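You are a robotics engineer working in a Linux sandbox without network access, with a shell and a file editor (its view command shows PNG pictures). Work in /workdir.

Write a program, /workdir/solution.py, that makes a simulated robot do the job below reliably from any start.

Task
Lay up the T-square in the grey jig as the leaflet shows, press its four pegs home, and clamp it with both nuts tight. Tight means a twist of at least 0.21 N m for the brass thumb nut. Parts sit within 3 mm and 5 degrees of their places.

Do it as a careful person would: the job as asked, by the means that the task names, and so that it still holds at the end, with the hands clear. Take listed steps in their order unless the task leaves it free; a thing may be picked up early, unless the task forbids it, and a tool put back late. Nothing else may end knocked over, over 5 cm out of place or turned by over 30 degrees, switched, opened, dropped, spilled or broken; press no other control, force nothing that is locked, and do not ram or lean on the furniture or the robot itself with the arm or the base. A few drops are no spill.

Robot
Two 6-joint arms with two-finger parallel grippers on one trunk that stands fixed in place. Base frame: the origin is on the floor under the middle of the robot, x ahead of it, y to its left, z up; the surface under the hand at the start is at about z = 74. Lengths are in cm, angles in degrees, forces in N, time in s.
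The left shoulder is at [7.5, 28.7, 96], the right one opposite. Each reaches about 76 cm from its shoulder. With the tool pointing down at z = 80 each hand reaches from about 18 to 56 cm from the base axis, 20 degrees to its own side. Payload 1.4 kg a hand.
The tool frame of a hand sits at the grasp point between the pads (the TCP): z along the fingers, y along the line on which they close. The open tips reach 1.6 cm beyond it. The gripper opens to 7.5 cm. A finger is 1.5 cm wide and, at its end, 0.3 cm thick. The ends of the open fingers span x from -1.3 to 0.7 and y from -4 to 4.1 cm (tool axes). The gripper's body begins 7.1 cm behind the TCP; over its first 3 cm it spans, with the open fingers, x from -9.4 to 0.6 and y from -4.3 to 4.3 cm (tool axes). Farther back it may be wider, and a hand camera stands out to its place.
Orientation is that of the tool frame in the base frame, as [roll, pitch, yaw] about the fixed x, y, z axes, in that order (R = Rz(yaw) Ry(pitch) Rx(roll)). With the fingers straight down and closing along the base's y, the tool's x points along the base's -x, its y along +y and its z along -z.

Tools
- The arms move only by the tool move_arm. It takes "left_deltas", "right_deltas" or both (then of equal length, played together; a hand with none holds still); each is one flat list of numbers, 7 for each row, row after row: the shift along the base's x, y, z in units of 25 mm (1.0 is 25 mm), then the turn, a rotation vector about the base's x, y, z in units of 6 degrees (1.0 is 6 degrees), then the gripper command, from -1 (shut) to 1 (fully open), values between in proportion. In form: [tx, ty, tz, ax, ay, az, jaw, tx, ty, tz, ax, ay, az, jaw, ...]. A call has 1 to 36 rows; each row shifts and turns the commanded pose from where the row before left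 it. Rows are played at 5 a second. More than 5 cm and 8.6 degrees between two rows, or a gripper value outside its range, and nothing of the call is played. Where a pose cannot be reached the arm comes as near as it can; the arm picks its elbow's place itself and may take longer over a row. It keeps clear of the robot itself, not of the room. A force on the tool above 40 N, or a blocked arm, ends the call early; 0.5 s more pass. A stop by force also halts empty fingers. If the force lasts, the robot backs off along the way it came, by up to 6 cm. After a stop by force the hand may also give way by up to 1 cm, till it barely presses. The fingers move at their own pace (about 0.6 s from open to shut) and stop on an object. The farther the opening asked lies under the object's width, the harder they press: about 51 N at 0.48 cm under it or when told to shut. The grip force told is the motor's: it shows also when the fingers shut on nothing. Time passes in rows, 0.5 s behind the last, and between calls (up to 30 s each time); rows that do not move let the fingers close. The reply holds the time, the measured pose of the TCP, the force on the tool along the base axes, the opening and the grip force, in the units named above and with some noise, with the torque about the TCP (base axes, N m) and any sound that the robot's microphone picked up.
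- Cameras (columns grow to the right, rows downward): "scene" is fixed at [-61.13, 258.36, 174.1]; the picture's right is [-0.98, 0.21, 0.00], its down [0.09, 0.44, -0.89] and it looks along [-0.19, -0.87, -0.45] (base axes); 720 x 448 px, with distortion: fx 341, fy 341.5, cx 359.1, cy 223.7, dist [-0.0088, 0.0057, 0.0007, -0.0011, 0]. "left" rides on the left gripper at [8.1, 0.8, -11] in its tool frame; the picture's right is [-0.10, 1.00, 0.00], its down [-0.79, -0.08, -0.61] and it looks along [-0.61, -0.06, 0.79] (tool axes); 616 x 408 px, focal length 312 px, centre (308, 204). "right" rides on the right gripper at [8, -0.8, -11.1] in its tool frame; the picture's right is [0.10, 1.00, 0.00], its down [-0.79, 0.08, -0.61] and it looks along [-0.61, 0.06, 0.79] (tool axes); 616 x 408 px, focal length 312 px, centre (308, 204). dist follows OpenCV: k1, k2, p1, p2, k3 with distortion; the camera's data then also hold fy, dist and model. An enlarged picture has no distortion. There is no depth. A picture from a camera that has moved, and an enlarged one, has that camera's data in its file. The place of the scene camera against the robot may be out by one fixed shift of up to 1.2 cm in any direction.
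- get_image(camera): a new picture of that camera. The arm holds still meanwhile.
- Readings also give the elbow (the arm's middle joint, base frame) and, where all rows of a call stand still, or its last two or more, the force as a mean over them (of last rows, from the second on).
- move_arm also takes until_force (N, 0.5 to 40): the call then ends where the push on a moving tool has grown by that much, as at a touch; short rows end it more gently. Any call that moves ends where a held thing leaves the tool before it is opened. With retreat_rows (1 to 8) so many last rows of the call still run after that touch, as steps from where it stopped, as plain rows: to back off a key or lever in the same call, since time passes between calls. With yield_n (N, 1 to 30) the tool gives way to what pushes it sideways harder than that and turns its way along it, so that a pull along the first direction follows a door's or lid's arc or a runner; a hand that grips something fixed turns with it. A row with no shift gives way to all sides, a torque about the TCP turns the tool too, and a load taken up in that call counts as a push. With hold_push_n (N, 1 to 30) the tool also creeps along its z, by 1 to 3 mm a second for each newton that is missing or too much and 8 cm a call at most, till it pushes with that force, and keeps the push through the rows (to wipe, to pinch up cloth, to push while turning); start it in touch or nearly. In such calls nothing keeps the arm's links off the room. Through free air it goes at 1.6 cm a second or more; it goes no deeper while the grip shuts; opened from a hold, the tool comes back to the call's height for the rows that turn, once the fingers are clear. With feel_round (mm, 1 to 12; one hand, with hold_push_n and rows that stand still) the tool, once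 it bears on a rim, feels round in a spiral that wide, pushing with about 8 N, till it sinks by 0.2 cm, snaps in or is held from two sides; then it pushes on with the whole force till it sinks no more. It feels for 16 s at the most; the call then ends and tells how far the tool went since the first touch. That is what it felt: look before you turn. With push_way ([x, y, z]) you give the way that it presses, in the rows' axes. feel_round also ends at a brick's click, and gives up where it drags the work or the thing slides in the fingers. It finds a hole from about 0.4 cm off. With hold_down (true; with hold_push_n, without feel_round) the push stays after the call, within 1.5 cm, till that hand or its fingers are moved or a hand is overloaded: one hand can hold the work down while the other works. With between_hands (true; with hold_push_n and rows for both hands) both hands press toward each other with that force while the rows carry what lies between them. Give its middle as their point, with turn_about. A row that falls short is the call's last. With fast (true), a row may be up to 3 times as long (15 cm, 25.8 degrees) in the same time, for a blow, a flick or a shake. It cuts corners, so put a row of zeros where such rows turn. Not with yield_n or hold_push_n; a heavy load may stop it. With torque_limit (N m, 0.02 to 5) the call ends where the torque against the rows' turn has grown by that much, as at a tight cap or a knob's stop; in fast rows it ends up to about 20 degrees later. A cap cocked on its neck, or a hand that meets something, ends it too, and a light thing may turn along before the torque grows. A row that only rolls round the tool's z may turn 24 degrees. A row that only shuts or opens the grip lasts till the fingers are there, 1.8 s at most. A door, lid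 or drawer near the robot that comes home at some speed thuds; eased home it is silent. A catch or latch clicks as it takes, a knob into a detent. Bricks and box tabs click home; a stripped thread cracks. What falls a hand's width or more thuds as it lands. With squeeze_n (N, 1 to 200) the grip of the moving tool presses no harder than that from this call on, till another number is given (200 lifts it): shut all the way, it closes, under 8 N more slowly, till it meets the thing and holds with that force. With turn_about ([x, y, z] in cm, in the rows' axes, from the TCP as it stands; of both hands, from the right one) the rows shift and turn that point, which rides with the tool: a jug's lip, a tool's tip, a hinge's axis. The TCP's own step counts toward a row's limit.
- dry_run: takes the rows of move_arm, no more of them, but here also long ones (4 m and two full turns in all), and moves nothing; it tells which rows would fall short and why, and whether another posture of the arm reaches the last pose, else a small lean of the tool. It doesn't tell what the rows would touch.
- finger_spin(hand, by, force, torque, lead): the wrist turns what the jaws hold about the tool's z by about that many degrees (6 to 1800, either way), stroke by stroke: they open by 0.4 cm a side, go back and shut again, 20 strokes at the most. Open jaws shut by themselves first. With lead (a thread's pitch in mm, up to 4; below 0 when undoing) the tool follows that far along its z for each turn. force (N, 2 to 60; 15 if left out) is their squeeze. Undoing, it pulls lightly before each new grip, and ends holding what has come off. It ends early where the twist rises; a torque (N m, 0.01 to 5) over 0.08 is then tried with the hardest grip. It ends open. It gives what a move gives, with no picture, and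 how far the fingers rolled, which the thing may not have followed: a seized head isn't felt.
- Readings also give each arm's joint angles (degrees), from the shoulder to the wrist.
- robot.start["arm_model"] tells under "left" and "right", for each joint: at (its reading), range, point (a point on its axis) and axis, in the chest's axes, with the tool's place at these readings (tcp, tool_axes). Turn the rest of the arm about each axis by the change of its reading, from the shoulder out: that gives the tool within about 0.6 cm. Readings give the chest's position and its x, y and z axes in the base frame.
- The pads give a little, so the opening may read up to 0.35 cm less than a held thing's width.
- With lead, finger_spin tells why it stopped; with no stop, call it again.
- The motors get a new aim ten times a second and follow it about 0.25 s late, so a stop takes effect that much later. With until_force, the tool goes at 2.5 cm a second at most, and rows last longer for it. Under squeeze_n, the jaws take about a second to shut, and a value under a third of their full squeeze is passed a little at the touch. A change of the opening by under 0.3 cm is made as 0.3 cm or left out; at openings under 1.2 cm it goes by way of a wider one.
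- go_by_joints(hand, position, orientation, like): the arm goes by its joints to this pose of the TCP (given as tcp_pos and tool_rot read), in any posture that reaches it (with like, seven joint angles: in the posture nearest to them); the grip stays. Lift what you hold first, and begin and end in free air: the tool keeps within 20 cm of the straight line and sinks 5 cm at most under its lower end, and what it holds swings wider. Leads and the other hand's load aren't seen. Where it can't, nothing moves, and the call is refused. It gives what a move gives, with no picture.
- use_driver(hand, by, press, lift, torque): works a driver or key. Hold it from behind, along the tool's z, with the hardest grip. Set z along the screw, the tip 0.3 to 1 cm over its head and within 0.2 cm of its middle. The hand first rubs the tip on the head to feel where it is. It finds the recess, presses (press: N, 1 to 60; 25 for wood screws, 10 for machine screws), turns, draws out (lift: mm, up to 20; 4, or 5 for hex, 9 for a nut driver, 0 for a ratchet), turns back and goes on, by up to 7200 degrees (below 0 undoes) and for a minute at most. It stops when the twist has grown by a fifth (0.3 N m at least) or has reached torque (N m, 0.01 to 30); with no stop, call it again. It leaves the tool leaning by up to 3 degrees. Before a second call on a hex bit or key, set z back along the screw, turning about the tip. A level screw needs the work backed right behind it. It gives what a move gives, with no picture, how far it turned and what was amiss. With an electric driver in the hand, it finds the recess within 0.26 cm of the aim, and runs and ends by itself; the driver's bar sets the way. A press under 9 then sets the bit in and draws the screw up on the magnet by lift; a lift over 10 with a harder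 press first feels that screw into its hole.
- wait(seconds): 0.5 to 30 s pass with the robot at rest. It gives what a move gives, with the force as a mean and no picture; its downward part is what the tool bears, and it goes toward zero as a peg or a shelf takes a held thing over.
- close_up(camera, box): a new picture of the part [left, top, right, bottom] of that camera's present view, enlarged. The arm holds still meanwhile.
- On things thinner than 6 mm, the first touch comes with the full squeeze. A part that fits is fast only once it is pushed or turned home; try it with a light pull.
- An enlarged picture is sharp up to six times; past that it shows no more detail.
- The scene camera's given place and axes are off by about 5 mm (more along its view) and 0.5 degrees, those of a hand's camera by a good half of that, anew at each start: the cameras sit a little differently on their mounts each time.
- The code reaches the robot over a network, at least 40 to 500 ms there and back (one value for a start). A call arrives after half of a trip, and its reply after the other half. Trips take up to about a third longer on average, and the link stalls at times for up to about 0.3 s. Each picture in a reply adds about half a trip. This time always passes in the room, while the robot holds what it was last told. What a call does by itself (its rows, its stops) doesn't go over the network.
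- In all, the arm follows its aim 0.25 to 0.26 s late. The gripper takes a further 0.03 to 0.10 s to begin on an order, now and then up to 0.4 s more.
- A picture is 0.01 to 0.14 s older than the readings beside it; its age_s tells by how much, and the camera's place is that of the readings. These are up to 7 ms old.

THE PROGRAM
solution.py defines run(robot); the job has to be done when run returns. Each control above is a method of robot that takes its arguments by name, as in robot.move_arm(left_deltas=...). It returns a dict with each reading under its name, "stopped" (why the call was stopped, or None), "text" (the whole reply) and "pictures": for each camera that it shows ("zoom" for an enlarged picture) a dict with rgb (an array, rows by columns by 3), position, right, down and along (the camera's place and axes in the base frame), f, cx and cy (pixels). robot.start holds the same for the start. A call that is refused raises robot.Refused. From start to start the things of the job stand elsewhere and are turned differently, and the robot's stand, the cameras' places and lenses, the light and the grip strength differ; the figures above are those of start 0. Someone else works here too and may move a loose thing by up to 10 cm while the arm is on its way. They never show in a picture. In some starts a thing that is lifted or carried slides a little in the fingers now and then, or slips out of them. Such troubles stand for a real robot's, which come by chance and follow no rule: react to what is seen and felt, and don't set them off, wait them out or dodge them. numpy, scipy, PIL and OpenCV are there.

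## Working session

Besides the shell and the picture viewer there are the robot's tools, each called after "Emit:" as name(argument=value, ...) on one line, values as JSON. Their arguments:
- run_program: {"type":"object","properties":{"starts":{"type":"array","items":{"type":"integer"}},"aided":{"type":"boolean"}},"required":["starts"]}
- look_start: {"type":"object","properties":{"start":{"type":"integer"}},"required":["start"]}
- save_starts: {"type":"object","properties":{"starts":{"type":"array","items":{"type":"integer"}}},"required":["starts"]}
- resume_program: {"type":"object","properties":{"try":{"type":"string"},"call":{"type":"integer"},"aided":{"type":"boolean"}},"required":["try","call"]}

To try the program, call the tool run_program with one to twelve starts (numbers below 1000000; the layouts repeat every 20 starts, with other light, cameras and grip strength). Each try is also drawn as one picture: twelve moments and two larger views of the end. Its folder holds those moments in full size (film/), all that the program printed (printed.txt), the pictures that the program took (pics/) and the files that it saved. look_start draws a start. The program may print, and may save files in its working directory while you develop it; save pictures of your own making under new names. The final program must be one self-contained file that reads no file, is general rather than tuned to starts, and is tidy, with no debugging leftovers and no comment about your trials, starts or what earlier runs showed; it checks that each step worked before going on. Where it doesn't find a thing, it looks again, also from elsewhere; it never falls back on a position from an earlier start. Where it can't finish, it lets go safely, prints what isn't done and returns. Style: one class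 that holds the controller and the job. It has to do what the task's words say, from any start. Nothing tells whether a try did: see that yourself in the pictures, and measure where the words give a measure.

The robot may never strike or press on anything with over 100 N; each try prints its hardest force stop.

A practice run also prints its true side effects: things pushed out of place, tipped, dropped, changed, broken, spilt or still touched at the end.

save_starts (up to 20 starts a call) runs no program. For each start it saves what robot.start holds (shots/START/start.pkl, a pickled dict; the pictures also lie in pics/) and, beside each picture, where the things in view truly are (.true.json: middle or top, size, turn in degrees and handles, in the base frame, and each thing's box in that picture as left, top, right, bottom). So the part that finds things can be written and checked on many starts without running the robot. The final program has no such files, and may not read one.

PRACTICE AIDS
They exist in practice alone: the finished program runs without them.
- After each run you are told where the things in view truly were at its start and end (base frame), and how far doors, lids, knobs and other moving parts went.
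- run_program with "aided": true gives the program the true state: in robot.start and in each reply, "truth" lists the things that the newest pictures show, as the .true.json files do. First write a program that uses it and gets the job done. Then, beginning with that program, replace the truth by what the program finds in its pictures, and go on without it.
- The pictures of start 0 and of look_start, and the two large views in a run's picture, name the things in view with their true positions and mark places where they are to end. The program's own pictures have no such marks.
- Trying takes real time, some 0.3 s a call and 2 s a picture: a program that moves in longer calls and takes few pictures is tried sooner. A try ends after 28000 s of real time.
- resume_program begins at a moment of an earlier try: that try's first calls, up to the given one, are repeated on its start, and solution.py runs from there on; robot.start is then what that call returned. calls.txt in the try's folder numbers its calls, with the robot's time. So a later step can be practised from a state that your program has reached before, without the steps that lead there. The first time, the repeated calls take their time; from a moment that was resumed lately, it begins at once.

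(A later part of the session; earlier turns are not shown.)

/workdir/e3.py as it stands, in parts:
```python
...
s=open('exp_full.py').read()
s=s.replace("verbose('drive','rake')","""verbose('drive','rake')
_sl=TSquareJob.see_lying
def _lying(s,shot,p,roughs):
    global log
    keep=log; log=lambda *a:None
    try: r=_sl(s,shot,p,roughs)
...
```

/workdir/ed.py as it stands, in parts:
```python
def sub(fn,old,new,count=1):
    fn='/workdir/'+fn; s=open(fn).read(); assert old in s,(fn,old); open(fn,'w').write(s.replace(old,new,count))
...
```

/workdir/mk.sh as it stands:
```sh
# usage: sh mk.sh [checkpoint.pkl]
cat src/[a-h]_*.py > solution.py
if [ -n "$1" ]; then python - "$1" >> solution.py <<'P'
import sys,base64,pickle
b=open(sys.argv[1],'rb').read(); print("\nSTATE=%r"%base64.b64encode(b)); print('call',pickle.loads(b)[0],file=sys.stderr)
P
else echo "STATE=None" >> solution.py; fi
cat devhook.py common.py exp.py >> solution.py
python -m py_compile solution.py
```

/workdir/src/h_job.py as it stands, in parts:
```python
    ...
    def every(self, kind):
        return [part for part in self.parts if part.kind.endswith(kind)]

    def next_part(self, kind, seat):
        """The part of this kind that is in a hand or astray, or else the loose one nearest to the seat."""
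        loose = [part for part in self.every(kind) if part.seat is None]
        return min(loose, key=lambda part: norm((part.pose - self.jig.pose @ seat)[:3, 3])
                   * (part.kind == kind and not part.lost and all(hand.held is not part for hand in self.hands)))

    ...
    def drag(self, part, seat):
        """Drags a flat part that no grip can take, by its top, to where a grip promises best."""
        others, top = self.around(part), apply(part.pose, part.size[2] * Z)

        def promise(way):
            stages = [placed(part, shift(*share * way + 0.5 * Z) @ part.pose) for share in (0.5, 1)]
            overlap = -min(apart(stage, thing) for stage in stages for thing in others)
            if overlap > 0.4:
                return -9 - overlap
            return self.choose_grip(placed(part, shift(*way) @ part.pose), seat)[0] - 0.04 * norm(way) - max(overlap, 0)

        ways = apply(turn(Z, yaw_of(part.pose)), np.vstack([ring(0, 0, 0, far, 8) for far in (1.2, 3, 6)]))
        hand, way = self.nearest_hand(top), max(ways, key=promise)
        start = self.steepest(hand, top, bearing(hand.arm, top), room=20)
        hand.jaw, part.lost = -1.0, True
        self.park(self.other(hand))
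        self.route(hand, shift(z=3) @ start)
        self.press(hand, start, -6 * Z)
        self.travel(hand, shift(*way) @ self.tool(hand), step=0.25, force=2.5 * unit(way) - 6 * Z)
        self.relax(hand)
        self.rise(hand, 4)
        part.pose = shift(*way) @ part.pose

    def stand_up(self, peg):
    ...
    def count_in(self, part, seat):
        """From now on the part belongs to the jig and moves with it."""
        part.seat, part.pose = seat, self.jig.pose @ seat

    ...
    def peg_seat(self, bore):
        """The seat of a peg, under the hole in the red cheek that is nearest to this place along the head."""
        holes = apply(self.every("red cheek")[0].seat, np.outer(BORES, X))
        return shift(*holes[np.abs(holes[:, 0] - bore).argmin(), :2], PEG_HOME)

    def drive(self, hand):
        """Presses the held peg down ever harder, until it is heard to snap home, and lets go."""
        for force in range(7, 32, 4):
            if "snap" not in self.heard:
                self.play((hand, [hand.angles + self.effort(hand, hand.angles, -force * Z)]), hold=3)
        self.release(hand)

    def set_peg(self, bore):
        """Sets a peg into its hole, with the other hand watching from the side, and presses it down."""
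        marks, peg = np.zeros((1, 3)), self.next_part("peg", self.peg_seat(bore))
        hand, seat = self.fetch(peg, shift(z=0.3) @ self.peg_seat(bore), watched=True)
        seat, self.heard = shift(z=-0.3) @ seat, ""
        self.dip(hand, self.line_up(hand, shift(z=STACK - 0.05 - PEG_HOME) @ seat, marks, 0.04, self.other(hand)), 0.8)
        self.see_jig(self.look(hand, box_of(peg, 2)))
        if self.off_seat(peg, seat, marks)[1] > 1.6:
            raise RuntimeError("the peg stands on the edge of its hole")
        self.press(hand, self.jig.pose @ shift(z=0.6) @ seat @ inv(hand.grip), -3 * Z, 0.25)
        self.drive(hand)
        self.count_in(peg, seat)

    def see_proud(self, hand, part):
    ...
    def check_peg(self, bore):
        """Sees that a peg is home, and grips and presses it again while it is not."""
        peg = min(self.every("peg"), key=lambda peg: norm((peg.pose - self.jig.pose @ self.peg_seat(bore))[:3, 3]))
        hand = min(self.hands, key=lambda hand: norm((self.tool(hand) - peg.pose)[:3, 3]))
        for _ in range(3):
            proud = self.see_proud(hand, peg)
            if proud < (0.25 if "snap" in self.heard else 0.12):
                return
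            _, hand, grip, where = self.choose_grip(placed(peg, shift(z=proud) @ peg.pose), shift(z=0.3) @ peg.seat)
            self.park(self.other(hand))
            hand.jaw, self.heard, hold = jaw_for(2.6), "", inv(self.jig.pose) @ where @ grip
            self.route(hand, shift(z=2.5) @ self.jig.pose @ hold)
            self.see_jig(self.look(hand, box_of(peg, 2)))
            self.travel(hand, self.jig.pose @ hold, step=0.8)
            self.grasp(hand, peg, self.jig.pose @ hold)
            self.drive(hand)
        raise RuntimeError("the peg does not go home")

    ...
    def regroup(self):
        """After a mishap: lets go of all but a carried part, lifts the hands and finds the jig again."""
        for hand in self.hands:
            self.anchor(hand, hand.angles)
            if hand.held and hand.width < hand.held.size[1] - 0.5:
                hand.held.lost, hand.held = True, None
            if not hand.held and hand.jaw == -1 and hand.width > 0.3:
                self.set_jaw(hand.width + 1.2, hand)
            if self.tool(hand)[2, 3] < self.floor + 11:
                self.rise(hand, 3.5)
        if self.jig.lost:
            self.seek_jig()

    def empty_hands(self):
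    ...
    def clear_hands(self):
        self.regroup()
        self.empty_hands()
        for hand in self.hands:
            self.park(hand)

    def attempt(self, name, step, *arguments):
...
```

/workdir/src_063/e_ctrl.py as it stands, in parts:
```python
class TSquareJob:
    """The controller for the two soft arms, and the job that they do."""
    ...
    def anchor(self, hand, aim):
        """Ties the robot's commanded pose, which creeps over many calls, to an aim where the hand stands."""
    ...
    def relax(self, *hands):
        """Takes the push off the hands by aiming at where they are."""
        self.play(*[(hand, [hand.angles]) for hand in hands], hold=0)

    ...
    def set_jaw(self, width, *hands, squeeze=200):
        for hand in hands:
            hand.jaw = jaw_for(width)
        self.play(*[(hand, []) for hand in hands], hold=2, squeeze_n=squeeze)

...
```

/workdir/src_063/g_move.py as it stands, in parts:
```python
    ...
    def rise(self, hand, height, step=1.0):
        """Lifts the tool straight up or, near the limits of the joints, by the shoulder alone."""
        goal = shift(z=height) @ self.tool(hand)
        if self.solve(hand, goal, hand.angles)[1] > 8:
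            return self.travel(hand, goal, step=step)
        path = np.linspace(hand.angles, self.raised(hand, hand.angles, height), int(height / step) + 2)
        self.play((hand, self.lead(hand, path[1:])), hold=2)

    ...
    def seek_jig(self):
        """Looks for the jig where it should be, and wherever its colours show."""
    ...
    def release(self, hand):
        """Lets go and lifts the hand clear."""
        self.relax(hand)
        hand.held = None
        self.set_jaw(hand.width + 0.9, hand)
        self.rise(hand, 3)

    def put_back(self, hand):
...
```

```bash
cd /workdir; cat src/d_*.py src/e_*.py src/f_*.py; cat exp_full.py; cat devhook.py
```

```text
# ---------------------------------------------------------------- arms

BAND = np.array([0.34, 0.5, 0.92, 0.68, 0.6, 0.58])         # lag at which friction lets a joint go
BAND_GROWTH = np.array([0, 0.02, 0, 0.028, 0.023, 0])       # more of it for each cm of level leverage
SCATTER = np.array([0.09, 0.16, 0.27, 0.2, 0.13, 0.11])     # how unevenly a joint comes to rest
STIFFNESS = np.array([80, 80, 80, 11, 11, 11]) * np.pi / 180    # N m per degree of lag
RUN_UP = np.array([0.5, 0.6, 0.7, 0.7, 0.7, 0.7])           # how far a joint backs off before a fine step
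ELBOW_STRAIGHT = 18                                         # the elbow's reading with the arm stretched out
SHOULDER, ELBOW = 1, 2
OPEN = 7.5


def jaw_for(width):
    """The gripper command for an opening."""
    return float(np.clip(2 * width / OPEN - 1, -1, 1))


def make_arm(model, chest):
    """The chain of one arm's six moving joints."""
    joints = [i for i, (low, high) in enumerate(model["range"]) if high > low]
    limits = np.array(model["range"], float)[joints]
    limits[ELBOW, 0] = ELBOW_STRAIGHT
    axes = Rotation.from_matrix(np.array(model["tool_axes"]).T).as_matrix()
    return Record(joints=joints, limits=limits, zero=np.array(model["at"])[joints],
                  points=np.array(model["point"])[joints] + chest, axes=unit(np.array(model["axis"])[joints]),
                  tool=pose(np.add(model["tcp"], chest), axes))


def forward(arm, angles):
    """The tool's pose, and its shift and turn per radian of each joint."""
    chain, points, axes = np.eye(4), [], []
    for point, axis, angle in zip(arm.points, arm.axes, np.radians(angles - arm.zero)):
        points.append(chain[:3, :3] @ point + chain[:3, 3])
        axes.append(chain[:3, :3] @ axis)
        spin = cv2.Rodrigues(axis * angle)[0]
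        chain = chain @ pose(point - spin @ point, spin)
    tool = chain @ arm.tool
    return tool, np.vstack([np.cross(axes, tool[:3, 3] - points).T, np.transpose(axes)])


def friction(arm, angles):
    """How far each joint trails its aim while it moves."""
    return BAND + BAND_GROWTH * np.abs(forward(arm, angles)[1][2])


def bearing(arm, place):
    """The direction from the shoulder to a place."""
    return np.degrees(np.arctan2(place[1] - arm.points[0, 1], place[0] - arm.points[0, 0]))


def roll_of(arm, tool):
    """How far the tool's heading is turned from the direction in which the arm points."""
    return abs(wrap(yaw_of(tool @ turn(Y, 180)) - bearing(arm, tool[:3, 3])))


def inverse(arm, goal, angles=None):
    """Joint angles for a tool pose, and the room (degrees) left to the nearest joint limit."""
    if angles is None:
        angles = np.array([bearing(arm, goal[:3, 3]) * arm.axes[0, 2], 50, 60, 60, 90, 0])
    weight = np.array([1, 1, 1, 10, 10, 10])
    for _ in range(30):
        tool, rates = forward(arm, angles)
        error, rates = gap(goal, tool) * weight, rates * weight[:, None]
        if norm(error) < 0.002:
            break
        step = np.degrees(np.linalg.solve(rates.T @ rates + 0.3 * np.eye(6), rates.T @ error))
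        angles = angles + step * min(1, 20 / np.abs(step).max())
        angles[ELBOW] = max(angles[ELBOW], ELBOW_STRAIGHT - 3)
    room = np.minimum(angles - arm.limits[:, 0], arm.limits[:, 1] - angles).min()
    return angles, room if norm(error) < 0.02 else min(room, 0) - norm(error)


def between(start, goal, step=2.0, angle=6.0):
    """Evenly spaced poses along the straight way to goal, the start left out."""
    way = gap(goal, start)
    count = int(max(1, np.ceil(norm(way[:3]) / step), np.ceil(np.degrees(norm(way[3:])) / angle)))
    return [pose(start[:3, 3] + t * way[:3], twist(t * way)[:3, :3] @ start[:3, :3])
            for t in np.arange(1, count + 1) / count]


# ---------------------------------------------------------------- the job

# Survey poses: x, y to the hand's own side, z, heading, tilt.
SURVEY = [(52, 27, 96, 0, 16), (43, 18, 95, 0, 7), (54, 9, 90, -10, 32), (44, 12, 92, -65, 10), (42, 3, 89, 15, 8)]
# For each kind of part: the finger tips' height over its underside, and their places along it, best first.
GRIPS = {"dark cheek": (0.15, [-3.5, 2.5, -4.2, 3.2]), "red cheek": (0.04, [-3.0, 2.2, -3.8, 3.0]),
         "filler": (0.04, [-0.2, -0.9, 0.5]), "bar": (0.25, [-0.5, -3.0]), "peg": (2.0, [-0.25]), "nut": (0.5, [-0.3]),
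         "stem": (0.05, [-13.0]), "fallen peg": (0.03, [-0.15, -0.6])}
GAPES = (1.8, 1.4, 1.0)                             # how much wider than a part the fingers open, as room allows
NUT_OPENING = 4.9                                   # of the fingers round a nut, between two strokes
AROUND = grid((-2, 2), (-2.5, 2.5), (-1.5, 1.5))    # what an enlarged view takes in round a point
LEVELS = (0.2, 1.1, 2.0, -0.7, 3.1, 4.4)            # heights over the board at which a stray part may lie
STEM_SEAT = flat(0, HEAD + 1.9 - 14, 3.55, 90)      # in the jig, against the stop
FREE_SPOT = flat(8, -11.5, PLATE, 55)               # on the jig's plate, where a fallen peg can be stood up
FREE_RUN = (NUT_START - NUT_HOME) / PITCH * 360     # degrees that take a nut from its start to the bar
TIGHT = 0.5                                         # N m read at the wrist, whose friction takes up to 0.15
SEEN, GLIMPSED = 0.56, 0.38                         # share of a part's edges that a clear and a poor look must show
TRIES = 8                                           # for each step


class TSquareJob:
    """The controller for the two soft arms, and the job that they do."""

    def __init__(self, robot):
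        self.robot, self.reply, self.heard = robot, robot.start, ""
        self.hands = [Record(side=side, arm=make_arm(robot.start["arm_model"][side], robot.start["chest position"]),
                             jaw=1.0, held=None, grip=None, offsets=np.zeros(6), base=np.eye(4), mount=None, aside=sign)
                      for side, sign in (("left", 1), ("right", -1))]
        self.read(robot.start)
        for hand in self.hands:
            hand.aim, hand.sent = hand.angles.copy(), hand.reading
        self.jig = Record(kind="jig", shape=jig_shape(), pose=None, home=None, lost=False)
        self.floor = TABLE + BOARD
        self.parts, self.fixtures, self.retries = [], [], 0

    # ------------------------------------------------------------ the controller

    def read(self, reply):
        """Takes over the readings; the finely read tool pose sharpens the joint angles."""
        self.reply = reply
        self.heard += str(reply.get("heard", ""))
        for hand in self.hands:
            axes = Rotation.from_euler("xyz", reply[hand.side + "_tool_rot"], degrees=True).as_matrix()
            hand.reading = pose(reply[hand.side + "_tcp_pos"], axes)
            angles = np.array(reply[hand.side + "_joint angles"])[hand.arm.joints]
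            tool, rates = forward(hand.arm, angles)
            weight = np.array([80, 80, 80, 1400, 1400, 1400])
            rates = np.vstack([rates * weight[:, None], 1600 * np.eye(6)])
            error = np.r_[gap(hand.reading, tool) * weight, np.zeros(6)]
            hand.angles = angles + np.degrees(np.linalg.lstsq(rates, error, rcond=None)[0])
            hand.width, hand.torque = reply[hand.side + "_grip_width"], reply[hand.side + "_torque"]
            if hand.held:
                hand.held.pose = self.tool(hand) @ hand.grip

    def other(self, hand):
        return self.hands[hand is self.hands[0]]

    def tool(self, hand, angles=None):
        """Where the tool truly is at these motor angles."""
        return hand.base @ forward(hand.arm, (hand.angles if angles is None else angles) + hand.offsets)[0]

    def solve(self, hand, goal, near=None):
        """The motor angles for a true tool pose, and the room left to the nearest joint limit."""
        angles, room = inverse(hand.arm, inv(hand.base) @ goal, None if near is None else near + hand.offsets)
        angles = angles - hand.offsets
        return angles, min(room, (angles - hand.arm.limits[:, 0]).min(), (hand.arm.limits[:, 1] - angles).min())

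    def play(self, *plans, hold=1, **options):
        """Sends each hand, given as (hand, aims), through its aims for the joints, one for each row.

        Returns whether a torque limit among the options ended the move.
        """
        sheets, pace = {}, 3 if options.get("fast") else 1
        for hand, aims in plans:
            rows = []
            for aim in aims:
                hand.aim = np.clip(aim, *(hand.arm.limits.T + [[0.5], [-0.5]]))
                for goal in between(hand.sent, forward(hand.arm, hand.aim)[0], 4.8 * pace, 8.4 * pace):
                    way, hand.sent = gap(goal, hand.sent), goal
                    rows.append([*way[:3] / 2.5, *np.degrees(way[3:]) / 6, hand.jaw])
            sheets[hand.side] = rows, [0] * 6 + [hand.jaw]
        count = max(len(rows) for rows, _ in sheets.values()) + hold
        for first in range(0, count, 36):
            self.read(self.robot.move_arm(**options, **{
                side + "_deltas": np.ravel((rows + [still] * count)[:count][first:first + 36]).tolist()
                for side, (rows, still) in sheets.items()}))
            reason = self.reply["stopped"] or any("reach" in key for key in self.reply) and "a row fell short"
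            if reason:
                for hand, _ in plans:
                    hand.aim, hand.sent = hand.angles, hand.reading
                    self.anchor(hand, hand.angles)
                if "torque_limit" in options and "torque" in reason:
                    return True
                raise RuntimeError(f"a move ended early: {reason}")
        return False

    def anchor(self, hand, aim):
        """Ties the robot's commanded pose, which creeps over many calls, to an aim where the hand stands."""
        aim = np.clip(aim, *(hand.arm.limits.T + [[0.5], [-0.5]]))
        goal = forward(hand.arm, aim)[0]
        with contextlib.suppress(self.robot.Refused):
            self.read(self.robot.go_by_joints(
                hand=hand.side, position=goal[:3, 3].tolist(), like=list(self.reply[hand.side + "_joint angles"]),
                orientation=Rotation.from_matrix(goal[:3, :3]).as_euler("xyz", degrees=True).tolist()))
            hand.aim, hand.sent = aim, goal

    def lead(self, hand, path, force=None):
        """Aims that draw the joints along a path against their friction, and that push with force."""
        steps = np.clip(np.diff([hand.angles, *path], axis=0) / 0.08, -1, 1)
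        aims = path + steps * [friction(hand.arm, angles) for angles in path]
        if force is not None:
            aims += [self.effort(hand, angles, force) for angles in path]
        return list(aims)

    def effort(self, hand, angles, force, torque=(0, 0, 0)):
        """How far the aims must lie ahead of the joints for the tool to give a force and a torque."""
        return forward(hand.arm, angles + hand.offsets)[1].T @ np.r_[force / 100, torque] / STIFFNESS

    def trace(self, hand, goals, step=2.0, start=None):
        """The joint angles along straight ways through these tool poses."""
        path = [hand.angles if start is None else start]
        for goal in goals:
            for point in between(self.tool(hand, path[-1]), goal, step):
                angles, room = self.solve(hand, point, path[-1])
                if room < -6:
                    raise RuntimeError(f"the {hand.side} hand cannot get to {point[:3, 3].round(1)}")
                path.append(angles)
        return np.array(path[1:])

    def travel(self, hand, *goals, step=2.0, force=None):
        """Moves along straight ways, to within a few millimetres."""
        self.play((hand, self.lead(hand, self.trace(hand, goals, step), force)), hold=2)

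    def relax(self, *hands):
        """Takes the push off the hands by aiming at where they are."""
        self.play(*[(hand, [hand.angles]) for hand in hands], hold=0)

    def settle(self, hand, want, rates, within):
        """Brings the joints to the wanted angles as finely as friction allows.

        rates turns the joints' errors into lengths that matter. A joint stops unevenly but then
        stays put, so each try backs off and runs up only those joints that promise the best result.
        """
        rising = forward(hand.arm, want)[1][2]
        run_up = np.r_[1, -np.sign(rising[1:3]), -1, 1, 1]
        lag = np.outer((-1, 1), friction(hand.arm, want))
        for attempt in range(10):
            error = rates @ (want - hand.angles)
            if norm(error) < within * (1 + 0.08 * attempt):
                return
            if attempt and norm(error) > 2:
                raise RuntimeError(f"the {hand.side} arm does not follow")
            choices = []
            for used in grid(*[(0, 1)] * 6)[1:]:
                some = rates * used
                step = np.linalg.solve(some.T @ some + 1e-4 * np.eye(6), some.T @ error)
                choices.append((norm(error - some @ step) ** 2 + 0.25 * norm(some * SCATTER) ** 2, used, step))
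            _, used, step = min(choices, key=lambda choice: choice[0])
            way = np.where(np.abs(step) > 1.0, np.sign(step), run_up)
            ahead, behind = np.where(way > 0, lag[::-1], lag)
            target, rest = hand.angles + step, hand.angles + step + lag.mean(0)
            back = np.where(used & (np.abs(step) <= 1.0), target - way * RUN_UP + behind, rest - step)
            forth = np.where(used, target + ahead, rest)
            still = np.where(used, 0, hand.aim - rest) * (np.abs(hand.aim - rest) < 0.3 * BAND)
            self.play((hand, [aim + still for aim in (back, back, forth, forth, forth, rest)]), hold=0)
            lag[(way > 0).astype(int), np.arange(6)] += used * 0.4 * np.clip(target - hand.angles, -0.6, 0.6)

    def leverage(self, hand, angles, points, weights=(1, 1, 1), turns=3.0):
        """How far points that ride on the tool go, and how far it turns, per degree of each joint."""
        rates = forward(hand.arm, angles + hand.offsets)[1] * np.pi / 180
        arms = np.asarray(points) - self.tool(hand, angles)[:3, 3]
        moves = [(rates[:3] + np.cross(rates[3:].T, arm).T) * np.c_[list(weights)] / len(arms) ** 0.5 for arm in arms]
        return np.vstack(moves + [turns * rates[3:]])

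    def set_jaw(self, width, *hands, squeeze=200):
        for hand in hands:
            hand.jaw = jaw_for(width)
        self.play(*[(hand, []) for hand in hands], hold=2, squeeze_n=squeeze)

    # ------------------------------------------------------------ looking

    def gripper(self, hand):
        return Record(shape=gripper_shape(round(hand.width, 2)), pose=self.tool(hand), blur=0.2)

    def look(self, hand, *details):
        """A shot from the hand's camera, with an enlarged view of each set of points in details."""
        picture = self.robot.get_image(camera=hand.side)["pictures"][hand.side]
        shot = Record(camera=self.tool(hand) @ hand.mount, views=[make_view(picture)], hand=hand,
                      angles=hand.angles.copy(), gripper=self.gripper(hand))
        for points in details:
            self.enlarge(shot, points)
        return shot

    def enlarge(self, shot, points):
        """Adds to a shot an enlarged view of these points."""
        whole = shot.views[0]
        frame = np.array(whole.image.shape[1::-1])
        where = np.clip(pixels(whole, apply(inv(shot.camera), points)), 0, frame)
        size = frame * np.clip(((np.ptp(where, axis=0) + 16) / frame).max(), 1 / 5, 1 / 1.6)
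        corner = np.clip((where.min(0) + where.max(0) - size) / 2, 0, frame - size)
        box = np.r_[corner, corner + size].round().astype(int).tolist()
        shot.views.append(make_view(self.robot.close_up(camera=shot.hand.side, box=box)["pictures"]["zoom"]))

    def find_mount(self, hand):
        """Measures how the camera sits on the hand, from the fingers in its picture."""
        picture = self.robot.start["pictures"][hand.side]
        hand.mount = inv(hand.reading) @ camera_of(picture)
        shot = Record(camera=self.tool(hand) @ hand.mount, views=[make_view(picture)], hand=hand)
        fingers = Record(shape=finger_edges(hand.width), pose=self.tool(hand))
        tips = [apply(fingers.pose, grid((-3, 1), a * hand.width / 2 + span(0.8, 0.8), (-1.5, 1.8))) for a in (1, -1)]
        for points in tips:
            self.enlarge(shot, points)
        whole = Record(camera=shot.camera, views=shot.views[:1])
        field = edge_field(whole.views[0], np.zeros(whole.views[0].image.shape[:2], bool), 1.5)
        shifts = grid(span(0.8, 0.05), span(0.8, 0.05), [0]) @ shot.camera[:3, :3].T
        merits = scan(whole, whole.views[0], field, *outline(fingers, shot.camera[:3, 3]), shifts)
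        move, spread = shift(*shifts[merits.argmax()]), (0.25, 0.25, 0.25, 0.35, 0.35, 0.35)
        for looks, reaches in ((whole, (4, 3, 3, 2, 2, 1.5)), (shot, (2, 1.5, 1.5, 1, 1))):
            move, met, _ = align([looks], [fingers], [], shot.camera, spread, reaches, move)
        if met > 0.4:
            hand.mount = inv(fingers.pose) @ inv(move) @ shot.camera

    # ------------------------------------------------------------ finding things

    def spot_jig(self, shot, enough=0.55):
        """The jig's pose as this shot alone shows it and its covariance, or None."""
        fits = []
        for rough in jig_by_colour(shot, [shot.gripper], self.floor):
            move, met, spread = align([shot], [Record(shape=self.jig.shape, pose=rough)], [shot.gripper], rough,
                                      (1, 1, 1, 4, 4, 4), (5, 4, 4, 3, 3, 2, 2, 1.5, 1.5, 1, 1))
            if met > enough and np.trace(spread[:3, :3]) < 0.15 ** 2 and lean_of(move @ rough) < 14:
                fits.append((met, move @ rough, spread))
        return max(fits, key=lambda fit: fit[0])[1:] if fits else None

    def calibrate(self, sightings):
        """Finds the joints' offsets that make all sightings of the jig agree, and the jig's pose."""
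        mounts, play = [hand.mount for hand in self.hands], np.diag([0.1] * 3 + [0.003] * 3) ** 2
        seen = [(shot, inv(shot.camera) @ found, inv(np.linalg.cholesky(spread + play)))
                for shot, found, spread in sightings]
        expected = np.tile([2, 2, 2, 3, 3, 4] + [0.3, 0.3, 0.5] + [0.006] * 3, 2)

        def misfit(values):
            self.jig.pose = flat(values[0], values[1], self.floor, values[2])
            for hand, mount, own in zip(self.hands, mounts, values[3:].reshape(2, -1)):
                hand.offsets, hand.base, hand.mount = own[:6], shift(*own[6:9]), twist(np.r_[0, 0, 0, own[9:]]) @ mount
            errors = [weight @ untwist(inv(self.jig.pose) @ self.tool(shot.hand, shot.angles) @ shot.hand.mount @ jig)
                      for shot, jig, weight in seen]
            return np.concatenate(errors + [values[3:] / expected])

        first = sightings[0][1]
        start = np.r_[first[:2, 3], yaw_of(first), np.zeros(24)]
        return misfit(least_squares(misfit, start, x_scale=np.r_[1, 1, 1, expected], loss="soft_l1", f_scale=2).x)

    def survey(self):
        """Looks the work place over with both hands, finds the jig and calibrates the arms on it."""
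        shots, sightings, elsewhere = [], [], shift(*np.array([-1, 2.5, 1]) * (0, 1, -1, 2)[self.retries % 4])
        for hand in self.hands:
            hand.jaw = -1.0
            for x, y, z, heading, tilt in SURVEY:
                self.travel(hand, elsewhere @ pointing((x, y * hand.aside - 6, z), heading * hand.aside, tilt), step=3)
                shots.append(self.look(hand))
                found = self.spot_jig(shots[-1])
                if found:
                    sightings.append((shots[-1], *found))
            self.travel(hand, pointing((36, 30 * hand.aside, 96), 0, 5), step=3)
        if any(sum(shot.hand is hand for shot, _, _ in sightings) < 2 for hand in self.hands):
            raise RuntimeError("the jig was not found")
        self.calibrate(sightings)
        for shot in shots:
            shot.gripper.pose = self.tool(shot.hand, shot.angles)
            shot.camera = shot.gripper.pose @ shot.hand.mount
        return shots

    def find_things(self):
        """Finds the jig and then the loose parts, the big ones first."""
        self.parts, self.fixtures = [], []
        shots, area = self.survey(), ((36, 82), (-54, 46))
        self.jig.home = self.jig.pose
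        for kinds in (["bar"], ["dark cheek", "red cheek"], ["stem"], ["filler"] * 2, ["nut"] * 2, ["peg"] * 4):
            parts = [make_part(kind) for kind in kinds]
            if kinds[0] == "peg":
                found = search_pegs(shots, self.scene(), self.floor, area, len(parts))
            else:
                plane = shift(z=self.floor + BATTEN * (kinds[0] != "nut"))
                found = search(shots, self.scene(), parts[0], plane, area, len(parts))
            if found[-1][0] < {"peg": 0.9, "stem": 0.5}.get(kinds[0], 0.6):
                raise RuntimeError(f"a {kinds[0]} was not found")
            if "red cheek" in kinds:
                found.sort(key=lambda one: redness(shots, apply(one[1], grid(span(6, 1), (-1, 1), [0.8]))))
            for part, (_, where) in zip(parts, found):
                part.pose = where
                if part.kind != "nut":
                    self.fixtures.append(Record(kind=f"rest of the {part.kind}", shape=rest_shape(part), pose=where))
            self.parts += parts
import resource, traceback
_at=TSquareJob.attempt
def _attempt(s,name,step,*a):
    s.index=getattr(s,'index',0)
    checkpoint(s,f'{s.index:02d}'); log('## STEP',s.index,name,'cpu',round(time.process_time()),'real',time.strftime('%H:%M:%S'),'rss',resource.getrusage(0).ru_maxrss//1024)
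    def logged(*a):
        try: return step(*a)
        except Exception as e:
            log('!! MISHAP',s.robot.n,repr(e),[f.name for f in traceback.extract_tb(e.__traceback__)][1:]); raise
    r=_at(s,name,logged,*a); s.index+=1
    if s.index>STOP: raise SystemExit
    return r
TSquareJob.attempt=_attempt
_sw=TSquareJob.swing
def _swing(s,hand,nut,first,angles,**k):
    r=_sw(s,hand,nut,first,angles,**k)
    if hand.jaw<-.9: log('   sw',s.robot.n,round(nut.turned),round(angles[-1],1),round(wrap(yaw_of(nut.pose@first@inv(s.tool(hand)))-90)+90,1),hand.width,apply(inv(nut.pose)@s.tool(hand)@inv(turn(Z,-angles[-1])@first),[0,0,0]),hand.force,hand.torque[2])
    return r
TSquareJob.swing=_swing
_sh=TSquareJob.see_height
def _seeh(s,shot,p):
    r=_sh(s,shot,p); log('  height',p.kind,round(r,2),round(p.seat[2,3],2),s.heard); return r
TSquareJob.see_height=_seeh
_ci=TSquareJob.count_in
def _count(s,p,seat):
    log('  IN',p.kind,seat[:3,3],round(yaw_of(seat),2),apply(seat,[12,0,0]) if p.kind=='stem' else ''); _ci(s,p,seat)
TSquareJob.count_in=_count
_sk=TSquareJob.seek
def _seek(s,p):
    was=p.pose; _sk(s,p); log('  seek',p.kind,was[:3,3],round(yaw_of(was),1),'->',p.pose[:3,3],round(yaw_of(p.pose),1),round(lean_of(p.pose),1))
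TSquareJob.seek=_seek
_sj=TSquareJob.slide_jig
def _slide(s,goal):
    _sj(s,goal); log('  jig',s.jig.pose[:3,3],round(yaw_of(s.jig.pose),1),'goal',goal[:3,3],round(yaw_of(goal),1))
TSquareJob.slide_jig=_slide
verbose('drive','rake')
_sl=TSquareJob.see_lying
def _lying(s,shot,p,roughs):
    global log
    keep=log; log=lambda *a:None
    try: r=_sl(s,shot,p,roughs)
    finally: log=keep
    log('   lying',shot.n,p.kind,round(float(r[0]),2),r[1][:3,3],round(yaw_of(r[1]),1),untwist(inv(levelled(r[1]))@r[1])[3:5]*57.3); return r
TSquareJob.see_lying=_lying
_rk=TSquareJob.rake
def _rake(s,stem):
    pl=s.play
    def play(*p,**k):
        pl(*p,**k); h=p[0][0]
        if s.tool(h)[2,3]<81: log('    play',s.robot.n,apply(s.tool(h),[.66,0,1.6]),h.angles,h.force)
    s.play=play
    try: _rk(s,stem)
    finally: del s.play
TSquareJob.rake=_rake
STOP=99
def run(robot):
    s=begin(robot)
    if STATE is not None:
        s.find_mount=lambda h:None; st=TSquareJob.steps(s)[s.index:]; TSquareJob.steps=lambda s:st; TSquareJob.find_mount=lambda s,h:None; del s.find_mount
    try: s.run()
    except SystemExit: pass
    log('## END',s.robot.n,s.reply['t'],time.process_time())

import pickle, time, sys, base64, os
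np.set_printoptions(precision=2,suppress=True,linewidth=170)
DEG=np.array([1,1,1,57.3,57.3,57.3])
class Tap:
    def __init__(s,robot,n=0): s.r=robot; s.start=robot.start; s.n=n; s.Refused=robot.Refused
    def __getattr__(s,name):
        def f(**k):
            try: r=getattr(s.r,name)(**k)
            except s.Refused as e: log('   [refused]',s.n,name,e); raise
            s.n+=1
            if r.get('stopped'): log('   [stop]',s.n,r['stopped'])
            for key in r:
                if 'reach' in key: log('   [reach]',s.n,key,r[key])
            snd=[l for l in r['text'].split('\n') if 'sound' in l.lower() or 'heard' in l.lower() or 'micro' in l.lower()]
            if snd: log('   [snd]',s.n,snd)
            return r
        return f
_LOG=open('log.txt','w')
def log(*a): print(*a,file=_LOG,flush=True)
_mv=make_view
def make_view(p):
    v=_mv(p); v.rgb=p['rgb']; return v
_al=align
METS=[]
def align(*a,**k):
    r=_al(*a,**k); METS.append(r[1:]); return r
_tr=TSquareJob.track
DUMP=True
def _track(s,shots,things,pivot,spread,shifts):
    METS.clear()
    met,m=_tr(s,shots,things,pivot,spread,shifts)
    log(f'   see {[x.n for x in shots]} {shots[0].hand.side[0]} {things[0].kind} {met:.2f}/{len(METS)//2}',None if m is None else untwist(inv(pivot)@m@pivot)*DEG)
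    for shot in shots if DUMP else []:
        fn=f'see_{shot.n:04d}.pkl'
        rec=pickle.load(open(fn,'rb')) if os.path.exists(fn) else dict(side=shot.hand.side,width=shot.hand.width,tool=shot.gripper.pose,views=[(cv2.imencode('.jpg',v.rgb,[1,95])[1],v.focal,v.centre) for v in shot.views],fits=[])
        sc=s.scene()
        rec['camera']=shot.camera
        rec['fits'].append(dict(camera=shot.camera,grippers=[(h.width,s.tool(h)) for h in s.hands],shots=[x.n for x in shots],scene=[(t.kind,t.pose) for t in sc],things=[[i for i,t in enumerate(sc) if t is u][0] for u in things],move=m,pivot=pivot,spread=spread,shifts=shifts.astype('float16'),met=met))
        pickle.dump(rec,open(fn,'wb'))
    return met,m
TSquareJob.track=_track
_lk=TSquareJob.look
def _look(s,*a):
    shot=_lk(s,*a); shot.n=s.robot.n; return shot
TSquareJob.look=_look
def checkpoint(s,name):
    st={k:v for k,v in vars(s).items() if k not in('robot','reply')}
    pickle.dump((s.robot.n,st),open(f'ck_{name}.pkl','wb')); log('== checkpoint',name,'call',s.robot.n,'t',s.reply['t'])
def begin(robot):
    if STATE is None: return TSquareJob(Tap(robot))
    n,st=pickle.loads(base64.b64decode(STATE)); s=TSquareJob.__new__(TSquareJob); vars(s).update(st); s.robot=Tap(robot,n); s.reply=robot.start; s.heard=''
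    for t in s.parts:
        new=make_part(t.kind)
        for k,v in vars(new).items():
            if k in('shape','size','holes','period') or not hasattr(t,k): setattr(t,k,v)
    s.jig.shape=jig_shape()
    return s
def verbose(*names):
    for name in names:
        def mk(name,f):
            def g(s,*a,**k):
                n,t=s.robot.n,s.reply['t']; r=f(s,*a,**k); log(f'  {name} calls {n}-{s.robot.n} {s.reply["t"]-t:.0f}s',*([r] if isinstance(r,(float,bool,np.bool_)) else [])); return r
            return g
        setattr(TSquareJob,name,mk(name,getattr(TSquareJob,name)))
verbose('pick','line_up','slide_jig')
_os=TSquareJob.off_seat
def _off(s,p,seat,marks):
    r=_os(s,p,seat,marks); log('  off_seat',p.kind,np.array(r),untwist(inv(s.jig.pose@seat)@p.pose)*DEG); return r
TSquareJob.off_seat=_off
_cg=TSquareJob.choose_grip
def _cgr(s,p,seat):
    r=_cg(s,p,seat); log('  grip',p.kind,round(r[0],2),r[1].side,apply(r[2],[.66,0,1.6]),round(180-lean_of(r[2])),'at',r[3][:3,3],round(yaw_of(r[3]))); return r
TSquareJob.choose_grip=_cgr

_se=search
def search(shots,screens,thing,plane,area,count):
    r=_se(shots,screens,thing,plane,area,count); log('   search',thing.kind,[(round(float(m),2),w[:3,3].round(1).tolist(),round(yaw_of(w))) for m,w in r]); return r
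_sp=search_pegs
def search_pegs(*a):
    r=_sp(*a); log('   search pegs',[(round(float(m),2),w[:3,3].round(1).tolist()) for m,w in r]); return r

_rd=TSquareJob.read
def _read(s,reply):
    _rd(s,reply)
    for h in s.hands: h.force=np.array(reply[h.side+'_wrist_force']); h.torque=np.array(h.torque)
TSquareJob.read=_read
```

```bash
cd /workdir; sed -n 445,475p runs/064_start230/calls.txt | cut -c1-260; grep -n "While" runs/064_start230/printed.txt | head -20
```

```text
445 621.7 s close_up
446 622.5 s get_image
447 622.5 s close_up
448 626.3 s move_arm
449 626.3 s get_image
450 626.4 s close_up
451 629.5 s move_arm
452 630.9 s move_arm
453 632.3 s move_arm
454 633.6 s move_arm
455 635.0 s move_arm
456 636.4 s move_arm
457 637.7 s move_arm
458 639.1 s move_arm
459 640.5 s move_arm
460 641.9 s move_arm
461 642.7 s go_by_joints
462 643.5 s go_by_joints
463 644.2 s go_by_joints
464 646.0 s move_arm
465 650.0 s move_arm
466 650.7 s go_by_joints
467 650.8 s get_image
468 650.9 s close_up
469 652.8 s move_arm
470 652.9 s get_image
471 653.0 s close_up
472 655.1 s move_arm
473 656.8 s move_arm
474 658.6 s move_arm
475 660.4 s move_arm
1:While trying to lay the dark cheek: the dark cheek stands on the edge of its place.
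2:While trying to set peg 1 in: a move ended early: a row fell short.
3:While trying to set peg 1 in: the peg is not as it was in the fingers.
4:While trying to set peg 1 in: the fallen peg is not between the fingers.
5:While trying to set peg 1 in: the fallen peg is not where it was.
6:While trying to set peg 1 in: the fallen peg is not between the fingers.
7:While trying to set peg 1 in: the fallen peg is not where it was.
8:While trying to set peg 1 in: the right hand cannot get to [ 74.5 -22.1  76.5].
9:While trying to set peg 1 in: the right hand cannot get to [ 77.2 -14.   79.5].
10:While trying to slide the jig back: the jig is not where it was.
11:While trying to slide the jig back: the jig was not found.
12:While trying to slide the jig back: the jig was not found.
13:While trying to slide the jig back: the jig was not found.
14:While trying to slide the jig back: the jig was not found.
15:While trying to slide the jig back: the jig was not found.
16:While trying to slide the jig back: the jig was not found.
17:While trying to slide the jig back: the jig was not found.
18:While trying to take the hands away: the jig was not found.
19:While trying to take the hands away: the jig was not found.
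20:While trying to take the hands away: the jig was not found.
```

```bash
cd /workdir; grep -n "set peg 1 in" -A32 runs/064_start230/log.txt | cut -c1-330 | head -70; grep -h "\[reach\]" runs/06[0-4]_*/log.txt | cut -c1-300 | head -30; grep -h "\[stop\]" runs/06[0-4]_*/log.txt | cut -d' ' -f6- | cut -c1-100 | sort | uniq -c | sort -rn | head
```

```text
198:## STEP 8 set peg 1 in cpu 83 real 02:58:13 rss 327
199-  grip peg 0.86 right [-0.25  0.    2.  ] 26 at [ 56.4 -28.   74.9] 0
200-   see [379] r peg 0.63/7 [ 0.19  0.23  0.02 -0.22 -0.02 -0.01]
201-   see [382] r peg 0.76/7 [ 0.17  0.05 -0.14 -0.03 -0.01 -0.03]
202-  pick calls 375-389 18s
203-   see [391] r peg 0.80/7 [-0.04  0.03 -0.1  -0.06  0.99  0.02]
204-   see [395] r jig 0.75/7 [ 0.04 -0.12  0.23  0.33  0.71 -0.35]
205-   see [397] l jig 0.79/7 [-0.17  0.09 -0.24 -0.38 -0.05  0.16]
206-   see [397, 395] l peg 0.83/7 [ 0.14 -0.01 -0.25  0.01 -0.77  0.  ]
207-   see [409] r jig 0.75/7 [ 0.13 -0.11  0.08  0.08 -0.09 -0.43]
208-   see [411] l jig 0.80/7 [-0.31  0.22 -0.35 -0.45  0.02  0.59]
209-   see [411, 409] l peg 0.84/7 [-0.01  0.    0.03  0.09  0.41 -0.05]
210-   see [419] r jig 0.76/7 [-0.13  0.12 -0.01 -0.03  0.03  0.31]
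211-   see [421] l jig 0.81/7 [-0.21  0.07 -0.32 -0.41  0.01  0.26]
212-   see [421, 419] l peg 0.83/7 [ 0.01  0.   -0.03 -0.05 -0.3   0.03]
213-   see [431] r jig 0.75/7 [ 0.09  0.    0.03  0.06 -0.05 -0.14]
214-   see [433] l jig 0.80/7 [-0.29  0.05 -0.37 -0.5   0.04  0.33]
215-   see [433, 431] l peg 0.82/7 [-0.   -0.    0.02  0.02  0.21 -0.01]
216-   see [445] r jig 0.76/7 [-0.15  0.05 -0.03 -0.09  0.09  0.17]
217-   see [447] l jig 0.80/7 [-0.14 -0.02 -0.34 -0.39 -0.04  0.17]
218-   see [447, 445] l peg 0.85/7 [ 0.    0.   -0.01 -0.07 -0.46  0.04]
219-  line_up calls 391-447 75s 1.2312520163361582
220-   see [450] r jig 0.76/7 [-0.01 -0.   -0.14  0.11 -0.2  -0.04]
221-  off_seat peg [0.05 1.3 ] [-0.05 -0.01  1.3   0.46 -0.16  0.1 ]
222-   [reach] 460 right hand out of reach, approached as far as the arm can row 1 (row 1: the arm can't take that pose from this posture; short by 0.0 cm and 3.0 degrees)
223-!! MISHAP 461 RuntimeError('a move ended early: a row fell short') ['set_peg', 'g', 'drive', 'release', 'set_jaw', 'play']
224-  grip peg 0.66 right [-0.25  0.    2.  ] 26 at [51.38  3.85 78.2 ] 35
225-   see [468] r peg 0.73/7 [ 0.13  0.05  0.21 -0.03  0.   -0.05]
226-   see [471] r peg 0.66/7 [-0.19 -0.12 -0.11 -0.05  0.02 -0.04]
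227-  pick calls 464-479 21s
228-   see [481] r peg 0.33/7 [-0.09  0.06 -0.1  -0.17  0.27  0.06]
229-   see [481] r peg 0.36/7 [-0.32  0.05 -0.48 -0.15  0.86  0.06]
230-   see [481] r peg 0.38/7 [-0.15  0.08 -0.44 -0.17  1.15  0.04]
   [reach] 388 right hand out of reach, approached as far as the arm can row 17 (row 17: the arm would meet the other arm; short by 0.4 cm and 0.0 degrees)
   [reach] 391 left hand out of reach, approached as far as the arm can row 3 (row 3: the arm would meet the other arm; short by 0.6 cm and 0.0 degrees)
   [reach] 396 right hand out of reach, approached as far as the arm can row 5 (row 5: the arm would meet the other arm; short by 0.8 cm and 1.0 degrees)
   [reach] 400 right hand out of reach, approached as far as the arm can row 1 (row 1: the arm would meet the other arm; short by 1.0 cm and 1.0 degrees)
   [reach] 404 right hand out of reach, approached as far as the arm can row 1 (row 1: the arm would meet the other arm; short by 1.0 cm and 1.0 degrees)
   [reach] 408 right hand out of reach, approached as far as the arm can row 1 (row 1: the arm would meet the other arm; short by 1.1 cm and 1.0 degrees)
   [reach] 460 right hand out of reach, approached as far as the arm can row 1 (row 1: the arm can't take that pose from this posture; short by 0.0 cm and 3.0 degrees)
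     14 stopped in row 13 (left hand): the torque grew by the amount asked; the commanded pose is now the me
     11 stopped in row 14 (left hand): the torque grew by the amount asked; the commanded pose is now the me
      7 stopped in row 11 (left hand): the torque grew by the amount asked; the commanded pose is now the me
      6 stopped in row 9 (left hand): the torque grew by the amount asked; the commanded pose is now the mea
      6 stopped in row 12 (left hand): the torque grew by the amount asked; the commanded pose is now the me
      3 stopped in row 8 (left hand): the torque grew by the amount asked; the commanded pose is now the mea
      3 stopped in row 3 (left hand): the torque grew by the amount asked; the commanded pose is now the mea
      3 stopped in row 17 (left hand): the torque grew by the amount asked; the commanded pose is now the me
      3 stopped in row 10 (left hand): the torque grew by the amount asked; the commanded pose is now the me
      2 stopped in row 7 (left hand): the torque grew by the amount asked; the commanded pose is now the mea
```

```bash
cd /workdir; cp -r src src_064; python - <<'P'
from ed import *
sub(G,'''        self.relax(hand)
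        hand.held = None
        self.set_jaw(hand.width + 0.9, hand)
''','''        hand.held = None
        self.relax(hand)
        self.set_jaw(hand.width + 0.9, hand)
''')
sub(H,'''    def drive(self, hand):
        """Presses the held peg down''','''    def peg_in(self, bore):
        """The peg that has been set into this hole, or None."""
        return next((peg for peg in self.every("peg") if peg.seat is not None and abs(peg.seat[0, 3] - bore) < 1), None)

    def drive(self, hand):
        """Presses the gripped peg down''')
sub(H,'''        marks, peg = np.zeros((1, 3)), self.next_part("peg", self.peg_seat(bore))
''','''        if self.peg_in(bore):
            return
        marks, peg = np.zeros((1, 3)), self.next_part("peg", self.peg_seat(bore))
''')
sub(H,'''        self.drive(hand)
        self.count_in(peg, seat)
''','''        hand.held = None    # it is never drawn out again, as the whole stack would come with it
        self.count_in(peg, seat)
        self.drive(hand)
''')
sub(H,'''        peg = min(self.every("peg"), key=lambda peg: norm((peg.pose - self.jig.pose @ self.peg_seat(bore))[:3, 3]))
''','''        peg = self.peg_in(bore)
''')
sub(H,'''        """After a mishap: lets go of all but a carried part, lifts the hands and finds the jig again."""''','''        """After a mishap: lets go of all but a carried part, and lifts the hands."""''')
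sub(H,'''                self.rise(hand, 3.5)
        if self.jig.lost:
            self.seek_jig()
''','''                self.rise(hand, 3.5)
''')
sub(H,'''                    self.regroup()
                if self.retries % 4 == 3:
''','''                    self.regroup()
                if self.jig.lost and step != self.clear_hands:
                    self.seek_jig()
                if self.retries % 4 == 3:
''')
P
grep -n "BORES\|PEG_HOME\|^STUD\|^NUT_" src/b_*.py; sed -n 1,30p src/a_geom.py; grep -h "IN peg" runs/06[234]_*/log.txt | awk '{print $3,$4,$5}' | tr -d '[' | awk '{printf "%.1f\n",$1}' | sort -n | uniq -c
```

```text
91:BORES = (-4.75, -1.05, 1.05, 4.75)
93:PEG_HOME, NUT_START, NUT_HOME, PITCH = 2.85, 6.55, 5.85, 0.125
116:    bores = [(x, 0) for x in BORES]
"""Lays up the T-square in its jig, presses the four pegs home and clamps it with both nuts.

Lengths are in cm and angles in degrees, except inside twists (radians). A pose is a 4 x 4 matrix.
"""
import contextlib
import functools
import itertools
from types import SimpleNamespace as Record

import cv2
import numpy as np
from numpy.linalg import inv, norm
from scipy import fft
from scipy.optimize import least_squares, linprog
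from scipy.spatial import ConvexHull
from scipy.spatial.transform import Rotation

X, Y, Z = np.eye(3)
TIP = np.array([0.66, 0, 1.6])     # the front corner of the finger tips, in the tool frame


# ---------------------------------------------------------------- poses

def pose(place=(0, 0, 0), axes=np.eye(3)):
    matrix = np.eye(4)
    matrix[:3, :3], matrix[:3, 3] = axes, place
    return matrix


def twist(vector):
     23 -4.8
      8 -4.7
     23 -1.1
      8 -1.0
     19 1.0
     12 1.1
     19 4.7
     12 4.8
```

```bash
cd /workdir; for d in runs/06[234]_*; do echo "$d $(grep -c '  drive calls' $d/log.txt) drives, snaps: $(grep 'height peg' $d/log.txt | grep -c snap) / $(grep -c 'height peg' $d/log.txt)  $(grep 'height peg' $d/log.txt | awk '{print $3}' | tr '\n' ' ') | $(grep '  drive calls' $d/log.txt | awk '{split($3,a,"-"); printf "%d ", a[2]-a[1]}')"; done
```

```text
runs/062_start200 4 drives, snaps: 4 / 4  0.09 -0.01 0.08 0.07  | 6 6 7 6 
runs/062_start201 4 drives, snaps: 4 / 4  0.1 0.07 0.05 0.1  | 7 6 6 8 
runs/062_start202 5 drives, snaps: 4 / 5  0.01 -0.01 0.36 0.03 -0.04  | 7 6 10 7 7 
runs/062_start203 5 drives, snaps: 4 / 5  0.15 0.06 0.03 0.02 -0.02  | 10 6 6 6 6 
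runs/062_start204 4 drives, snaps: 4 / 4  0.1 0.03 0.03 -0.02  | 8 7 6 6 
runs/062_start205 5 drives, snaps: 4 / 5  0.17 0.02 0.1 0.12 -0.04  | 10 6 7 7 7 
runs/062_start206 4 drives, snaps: 4 / 4  0.03 0.01 0.01 -0.03  | 6 6 7 6 
runs/062_start207 4 drives, snaps: 4 / 4  0.12 0.02 0.12 -0.02  | 7 6 7 6 
runs/062_start208 5 drives, snaps: 4 / 5  0.0 0.14 0.05 0.07 0.05  | 7 10 5 7 6 
runs/062_start209 4 drives, snaps: 4 / 4  0.02 0.12 0.05 0.06  | 6 7 6 6 
runs/062_start210 5 drives, snaps: 4 / 5  0.27 0.03 0.11 0.02 0.05  | 10 7 6 7 6 
runs/062_start211 5 drives, snaps: 4 / 5  0.12 0.01 0.22 0.02 -0.0  | 7 7 10 5 8 
runs/063_start212 4 drives, snaps: 4 / 4  0.02 0.07 0.06 0.1  | 6 6 6 7 
runs/063_start213 4 drives, snaps: 4 / 4  0.04 0.15 0.04 0.02  | 7 7 7 7 
runs/063_start214 4 drives, snaps: 4 / 4  0.11 0.08 0.03 -0.02  | 7 6 7 6 
runs/063_start215 4 drives, snaps: 4 / 4  0.13 0.12 0.05 0.0  | 8 7 7 6 
runs/063_start216 4 drives, snaps: 4 / 4  0.13 0.03 0.13 0.07  | 7 6 7 7 
runs/063_start217 4 drives, snaps: 4 / 4  0.12 0.13 0.06 -0.01  | 10 6 7 7 
runs/063_start218 4 drives, snaps: 4 / 4  0.03 0.06 0.04 -0.01  | 6 6 7 6 
runs/063_start219 6 drives, snaps: 4 / 6  0.18 0.02 0.04 0.21 0.04 0.06  | 10 5 7 10 7 7 
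runs/063_start220 6 drives, snaps: 4 / 6  0.17 0.01 0.16 0.2 0.06 -0.0  | 10 5 7 10 7 7 
runs/063_start221 4 drives, snaps: 4 / 4  -0.0 0.0 0.08 0.01  | 6 5 7 8 
runs/063_start222 4 drives, snaps: 4 / 4  -0.02 0.02 0.05 0.08  | 6 7 6 6 
runs/063_start223 4 drives, snaps: 4 / 4  0.03 0.0 0.02 -0.04  | 7 7 7 7 
runs/064_start224 5 drives, snaps: 4 / 5  0.14 0.02 0.1 0.03 -0.02  | 10 6 6 6 7 
runs/064_start225 5 drives, snaps: 4 / 5  0.22 0.02 0.1 0.12 -0.0  | 10 7 7 6 7 
runs/064_start226 4 drives, snaps: 4 / 4  0.03 0.12 0.06 -0.05  | 6 7 6 7 
runs/064_start227 4 drives, snaps: 4 / 4  0.11 0.14 0.1 0.0  | 8 6 6 7 
runs/064_start228 4 drives, snaps: 4 / 4  0.06 0.05 0.12 -0.0  | 6 7 7 6 
runs/064_start229 4 drives, snaps: 4 / 4  0.01 0.13 0.11 -0.02  | 6 7 6 7 
runs/064_start230 0 drives, snaps: 0 / 0   | 
runs/064_start231 4 drives, snaps: 4 / 4  0.11 0.16 0.12 -0.01  | 7 7 6 7 
```

```bash
cd /workdir; diff exp_full.py <(cat logs.py exp_full_tail.py) && echo same; cat exp_full_tail.py; cat > inj.py <<'P'
import random
_dr=TSquareJob.drive
def _drive(s,hand):
    s.ndrive=getattr(s,'ndrive',0)+1
    if s.ndrive!=2: return _dr(s,hand)
    pl,left=s.play,[random.SystemRandom().choice([1,2,3,5,6])]
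    def play(*p,**k):
        r=pl(*p,**k); left[0]-=1
        if left[0]==0:
            for h,_ in p:
                h.aim,h.sent=h.angles,h.reading; s.anchor(h,h.angles)
            raise RuntimeError('injected')
        return r
    s.play=play
    try: return _dr(s,hand)
    finally: del s.play
TSquareJob.drive=_drive
P
cat logs.py inj.py exp_full_tail.py > exp.py; sh mk.sh; awk 'length>120' src/*.py | wc -l; df -h /workdir | tail -1; du -sh runs
```

```text
same
STOP=99
def run(robot):
    s=begin(robot)
    if STATE is not None:
        s.find_mount=lambda h:None; st=TSquareJob.steps(s)[s.index:]; TSquareJob.steps=lambda s:st; TSquareJob.find_mount=lambda s,h:None; del s.find_mount
    try: s.run()
    except SystemExit: pass
    log('## END',s.robot.n,s.reply['t'],time.process_time())
0
/dev/vda        252G   13G   69G  16% /
12G	runs
```

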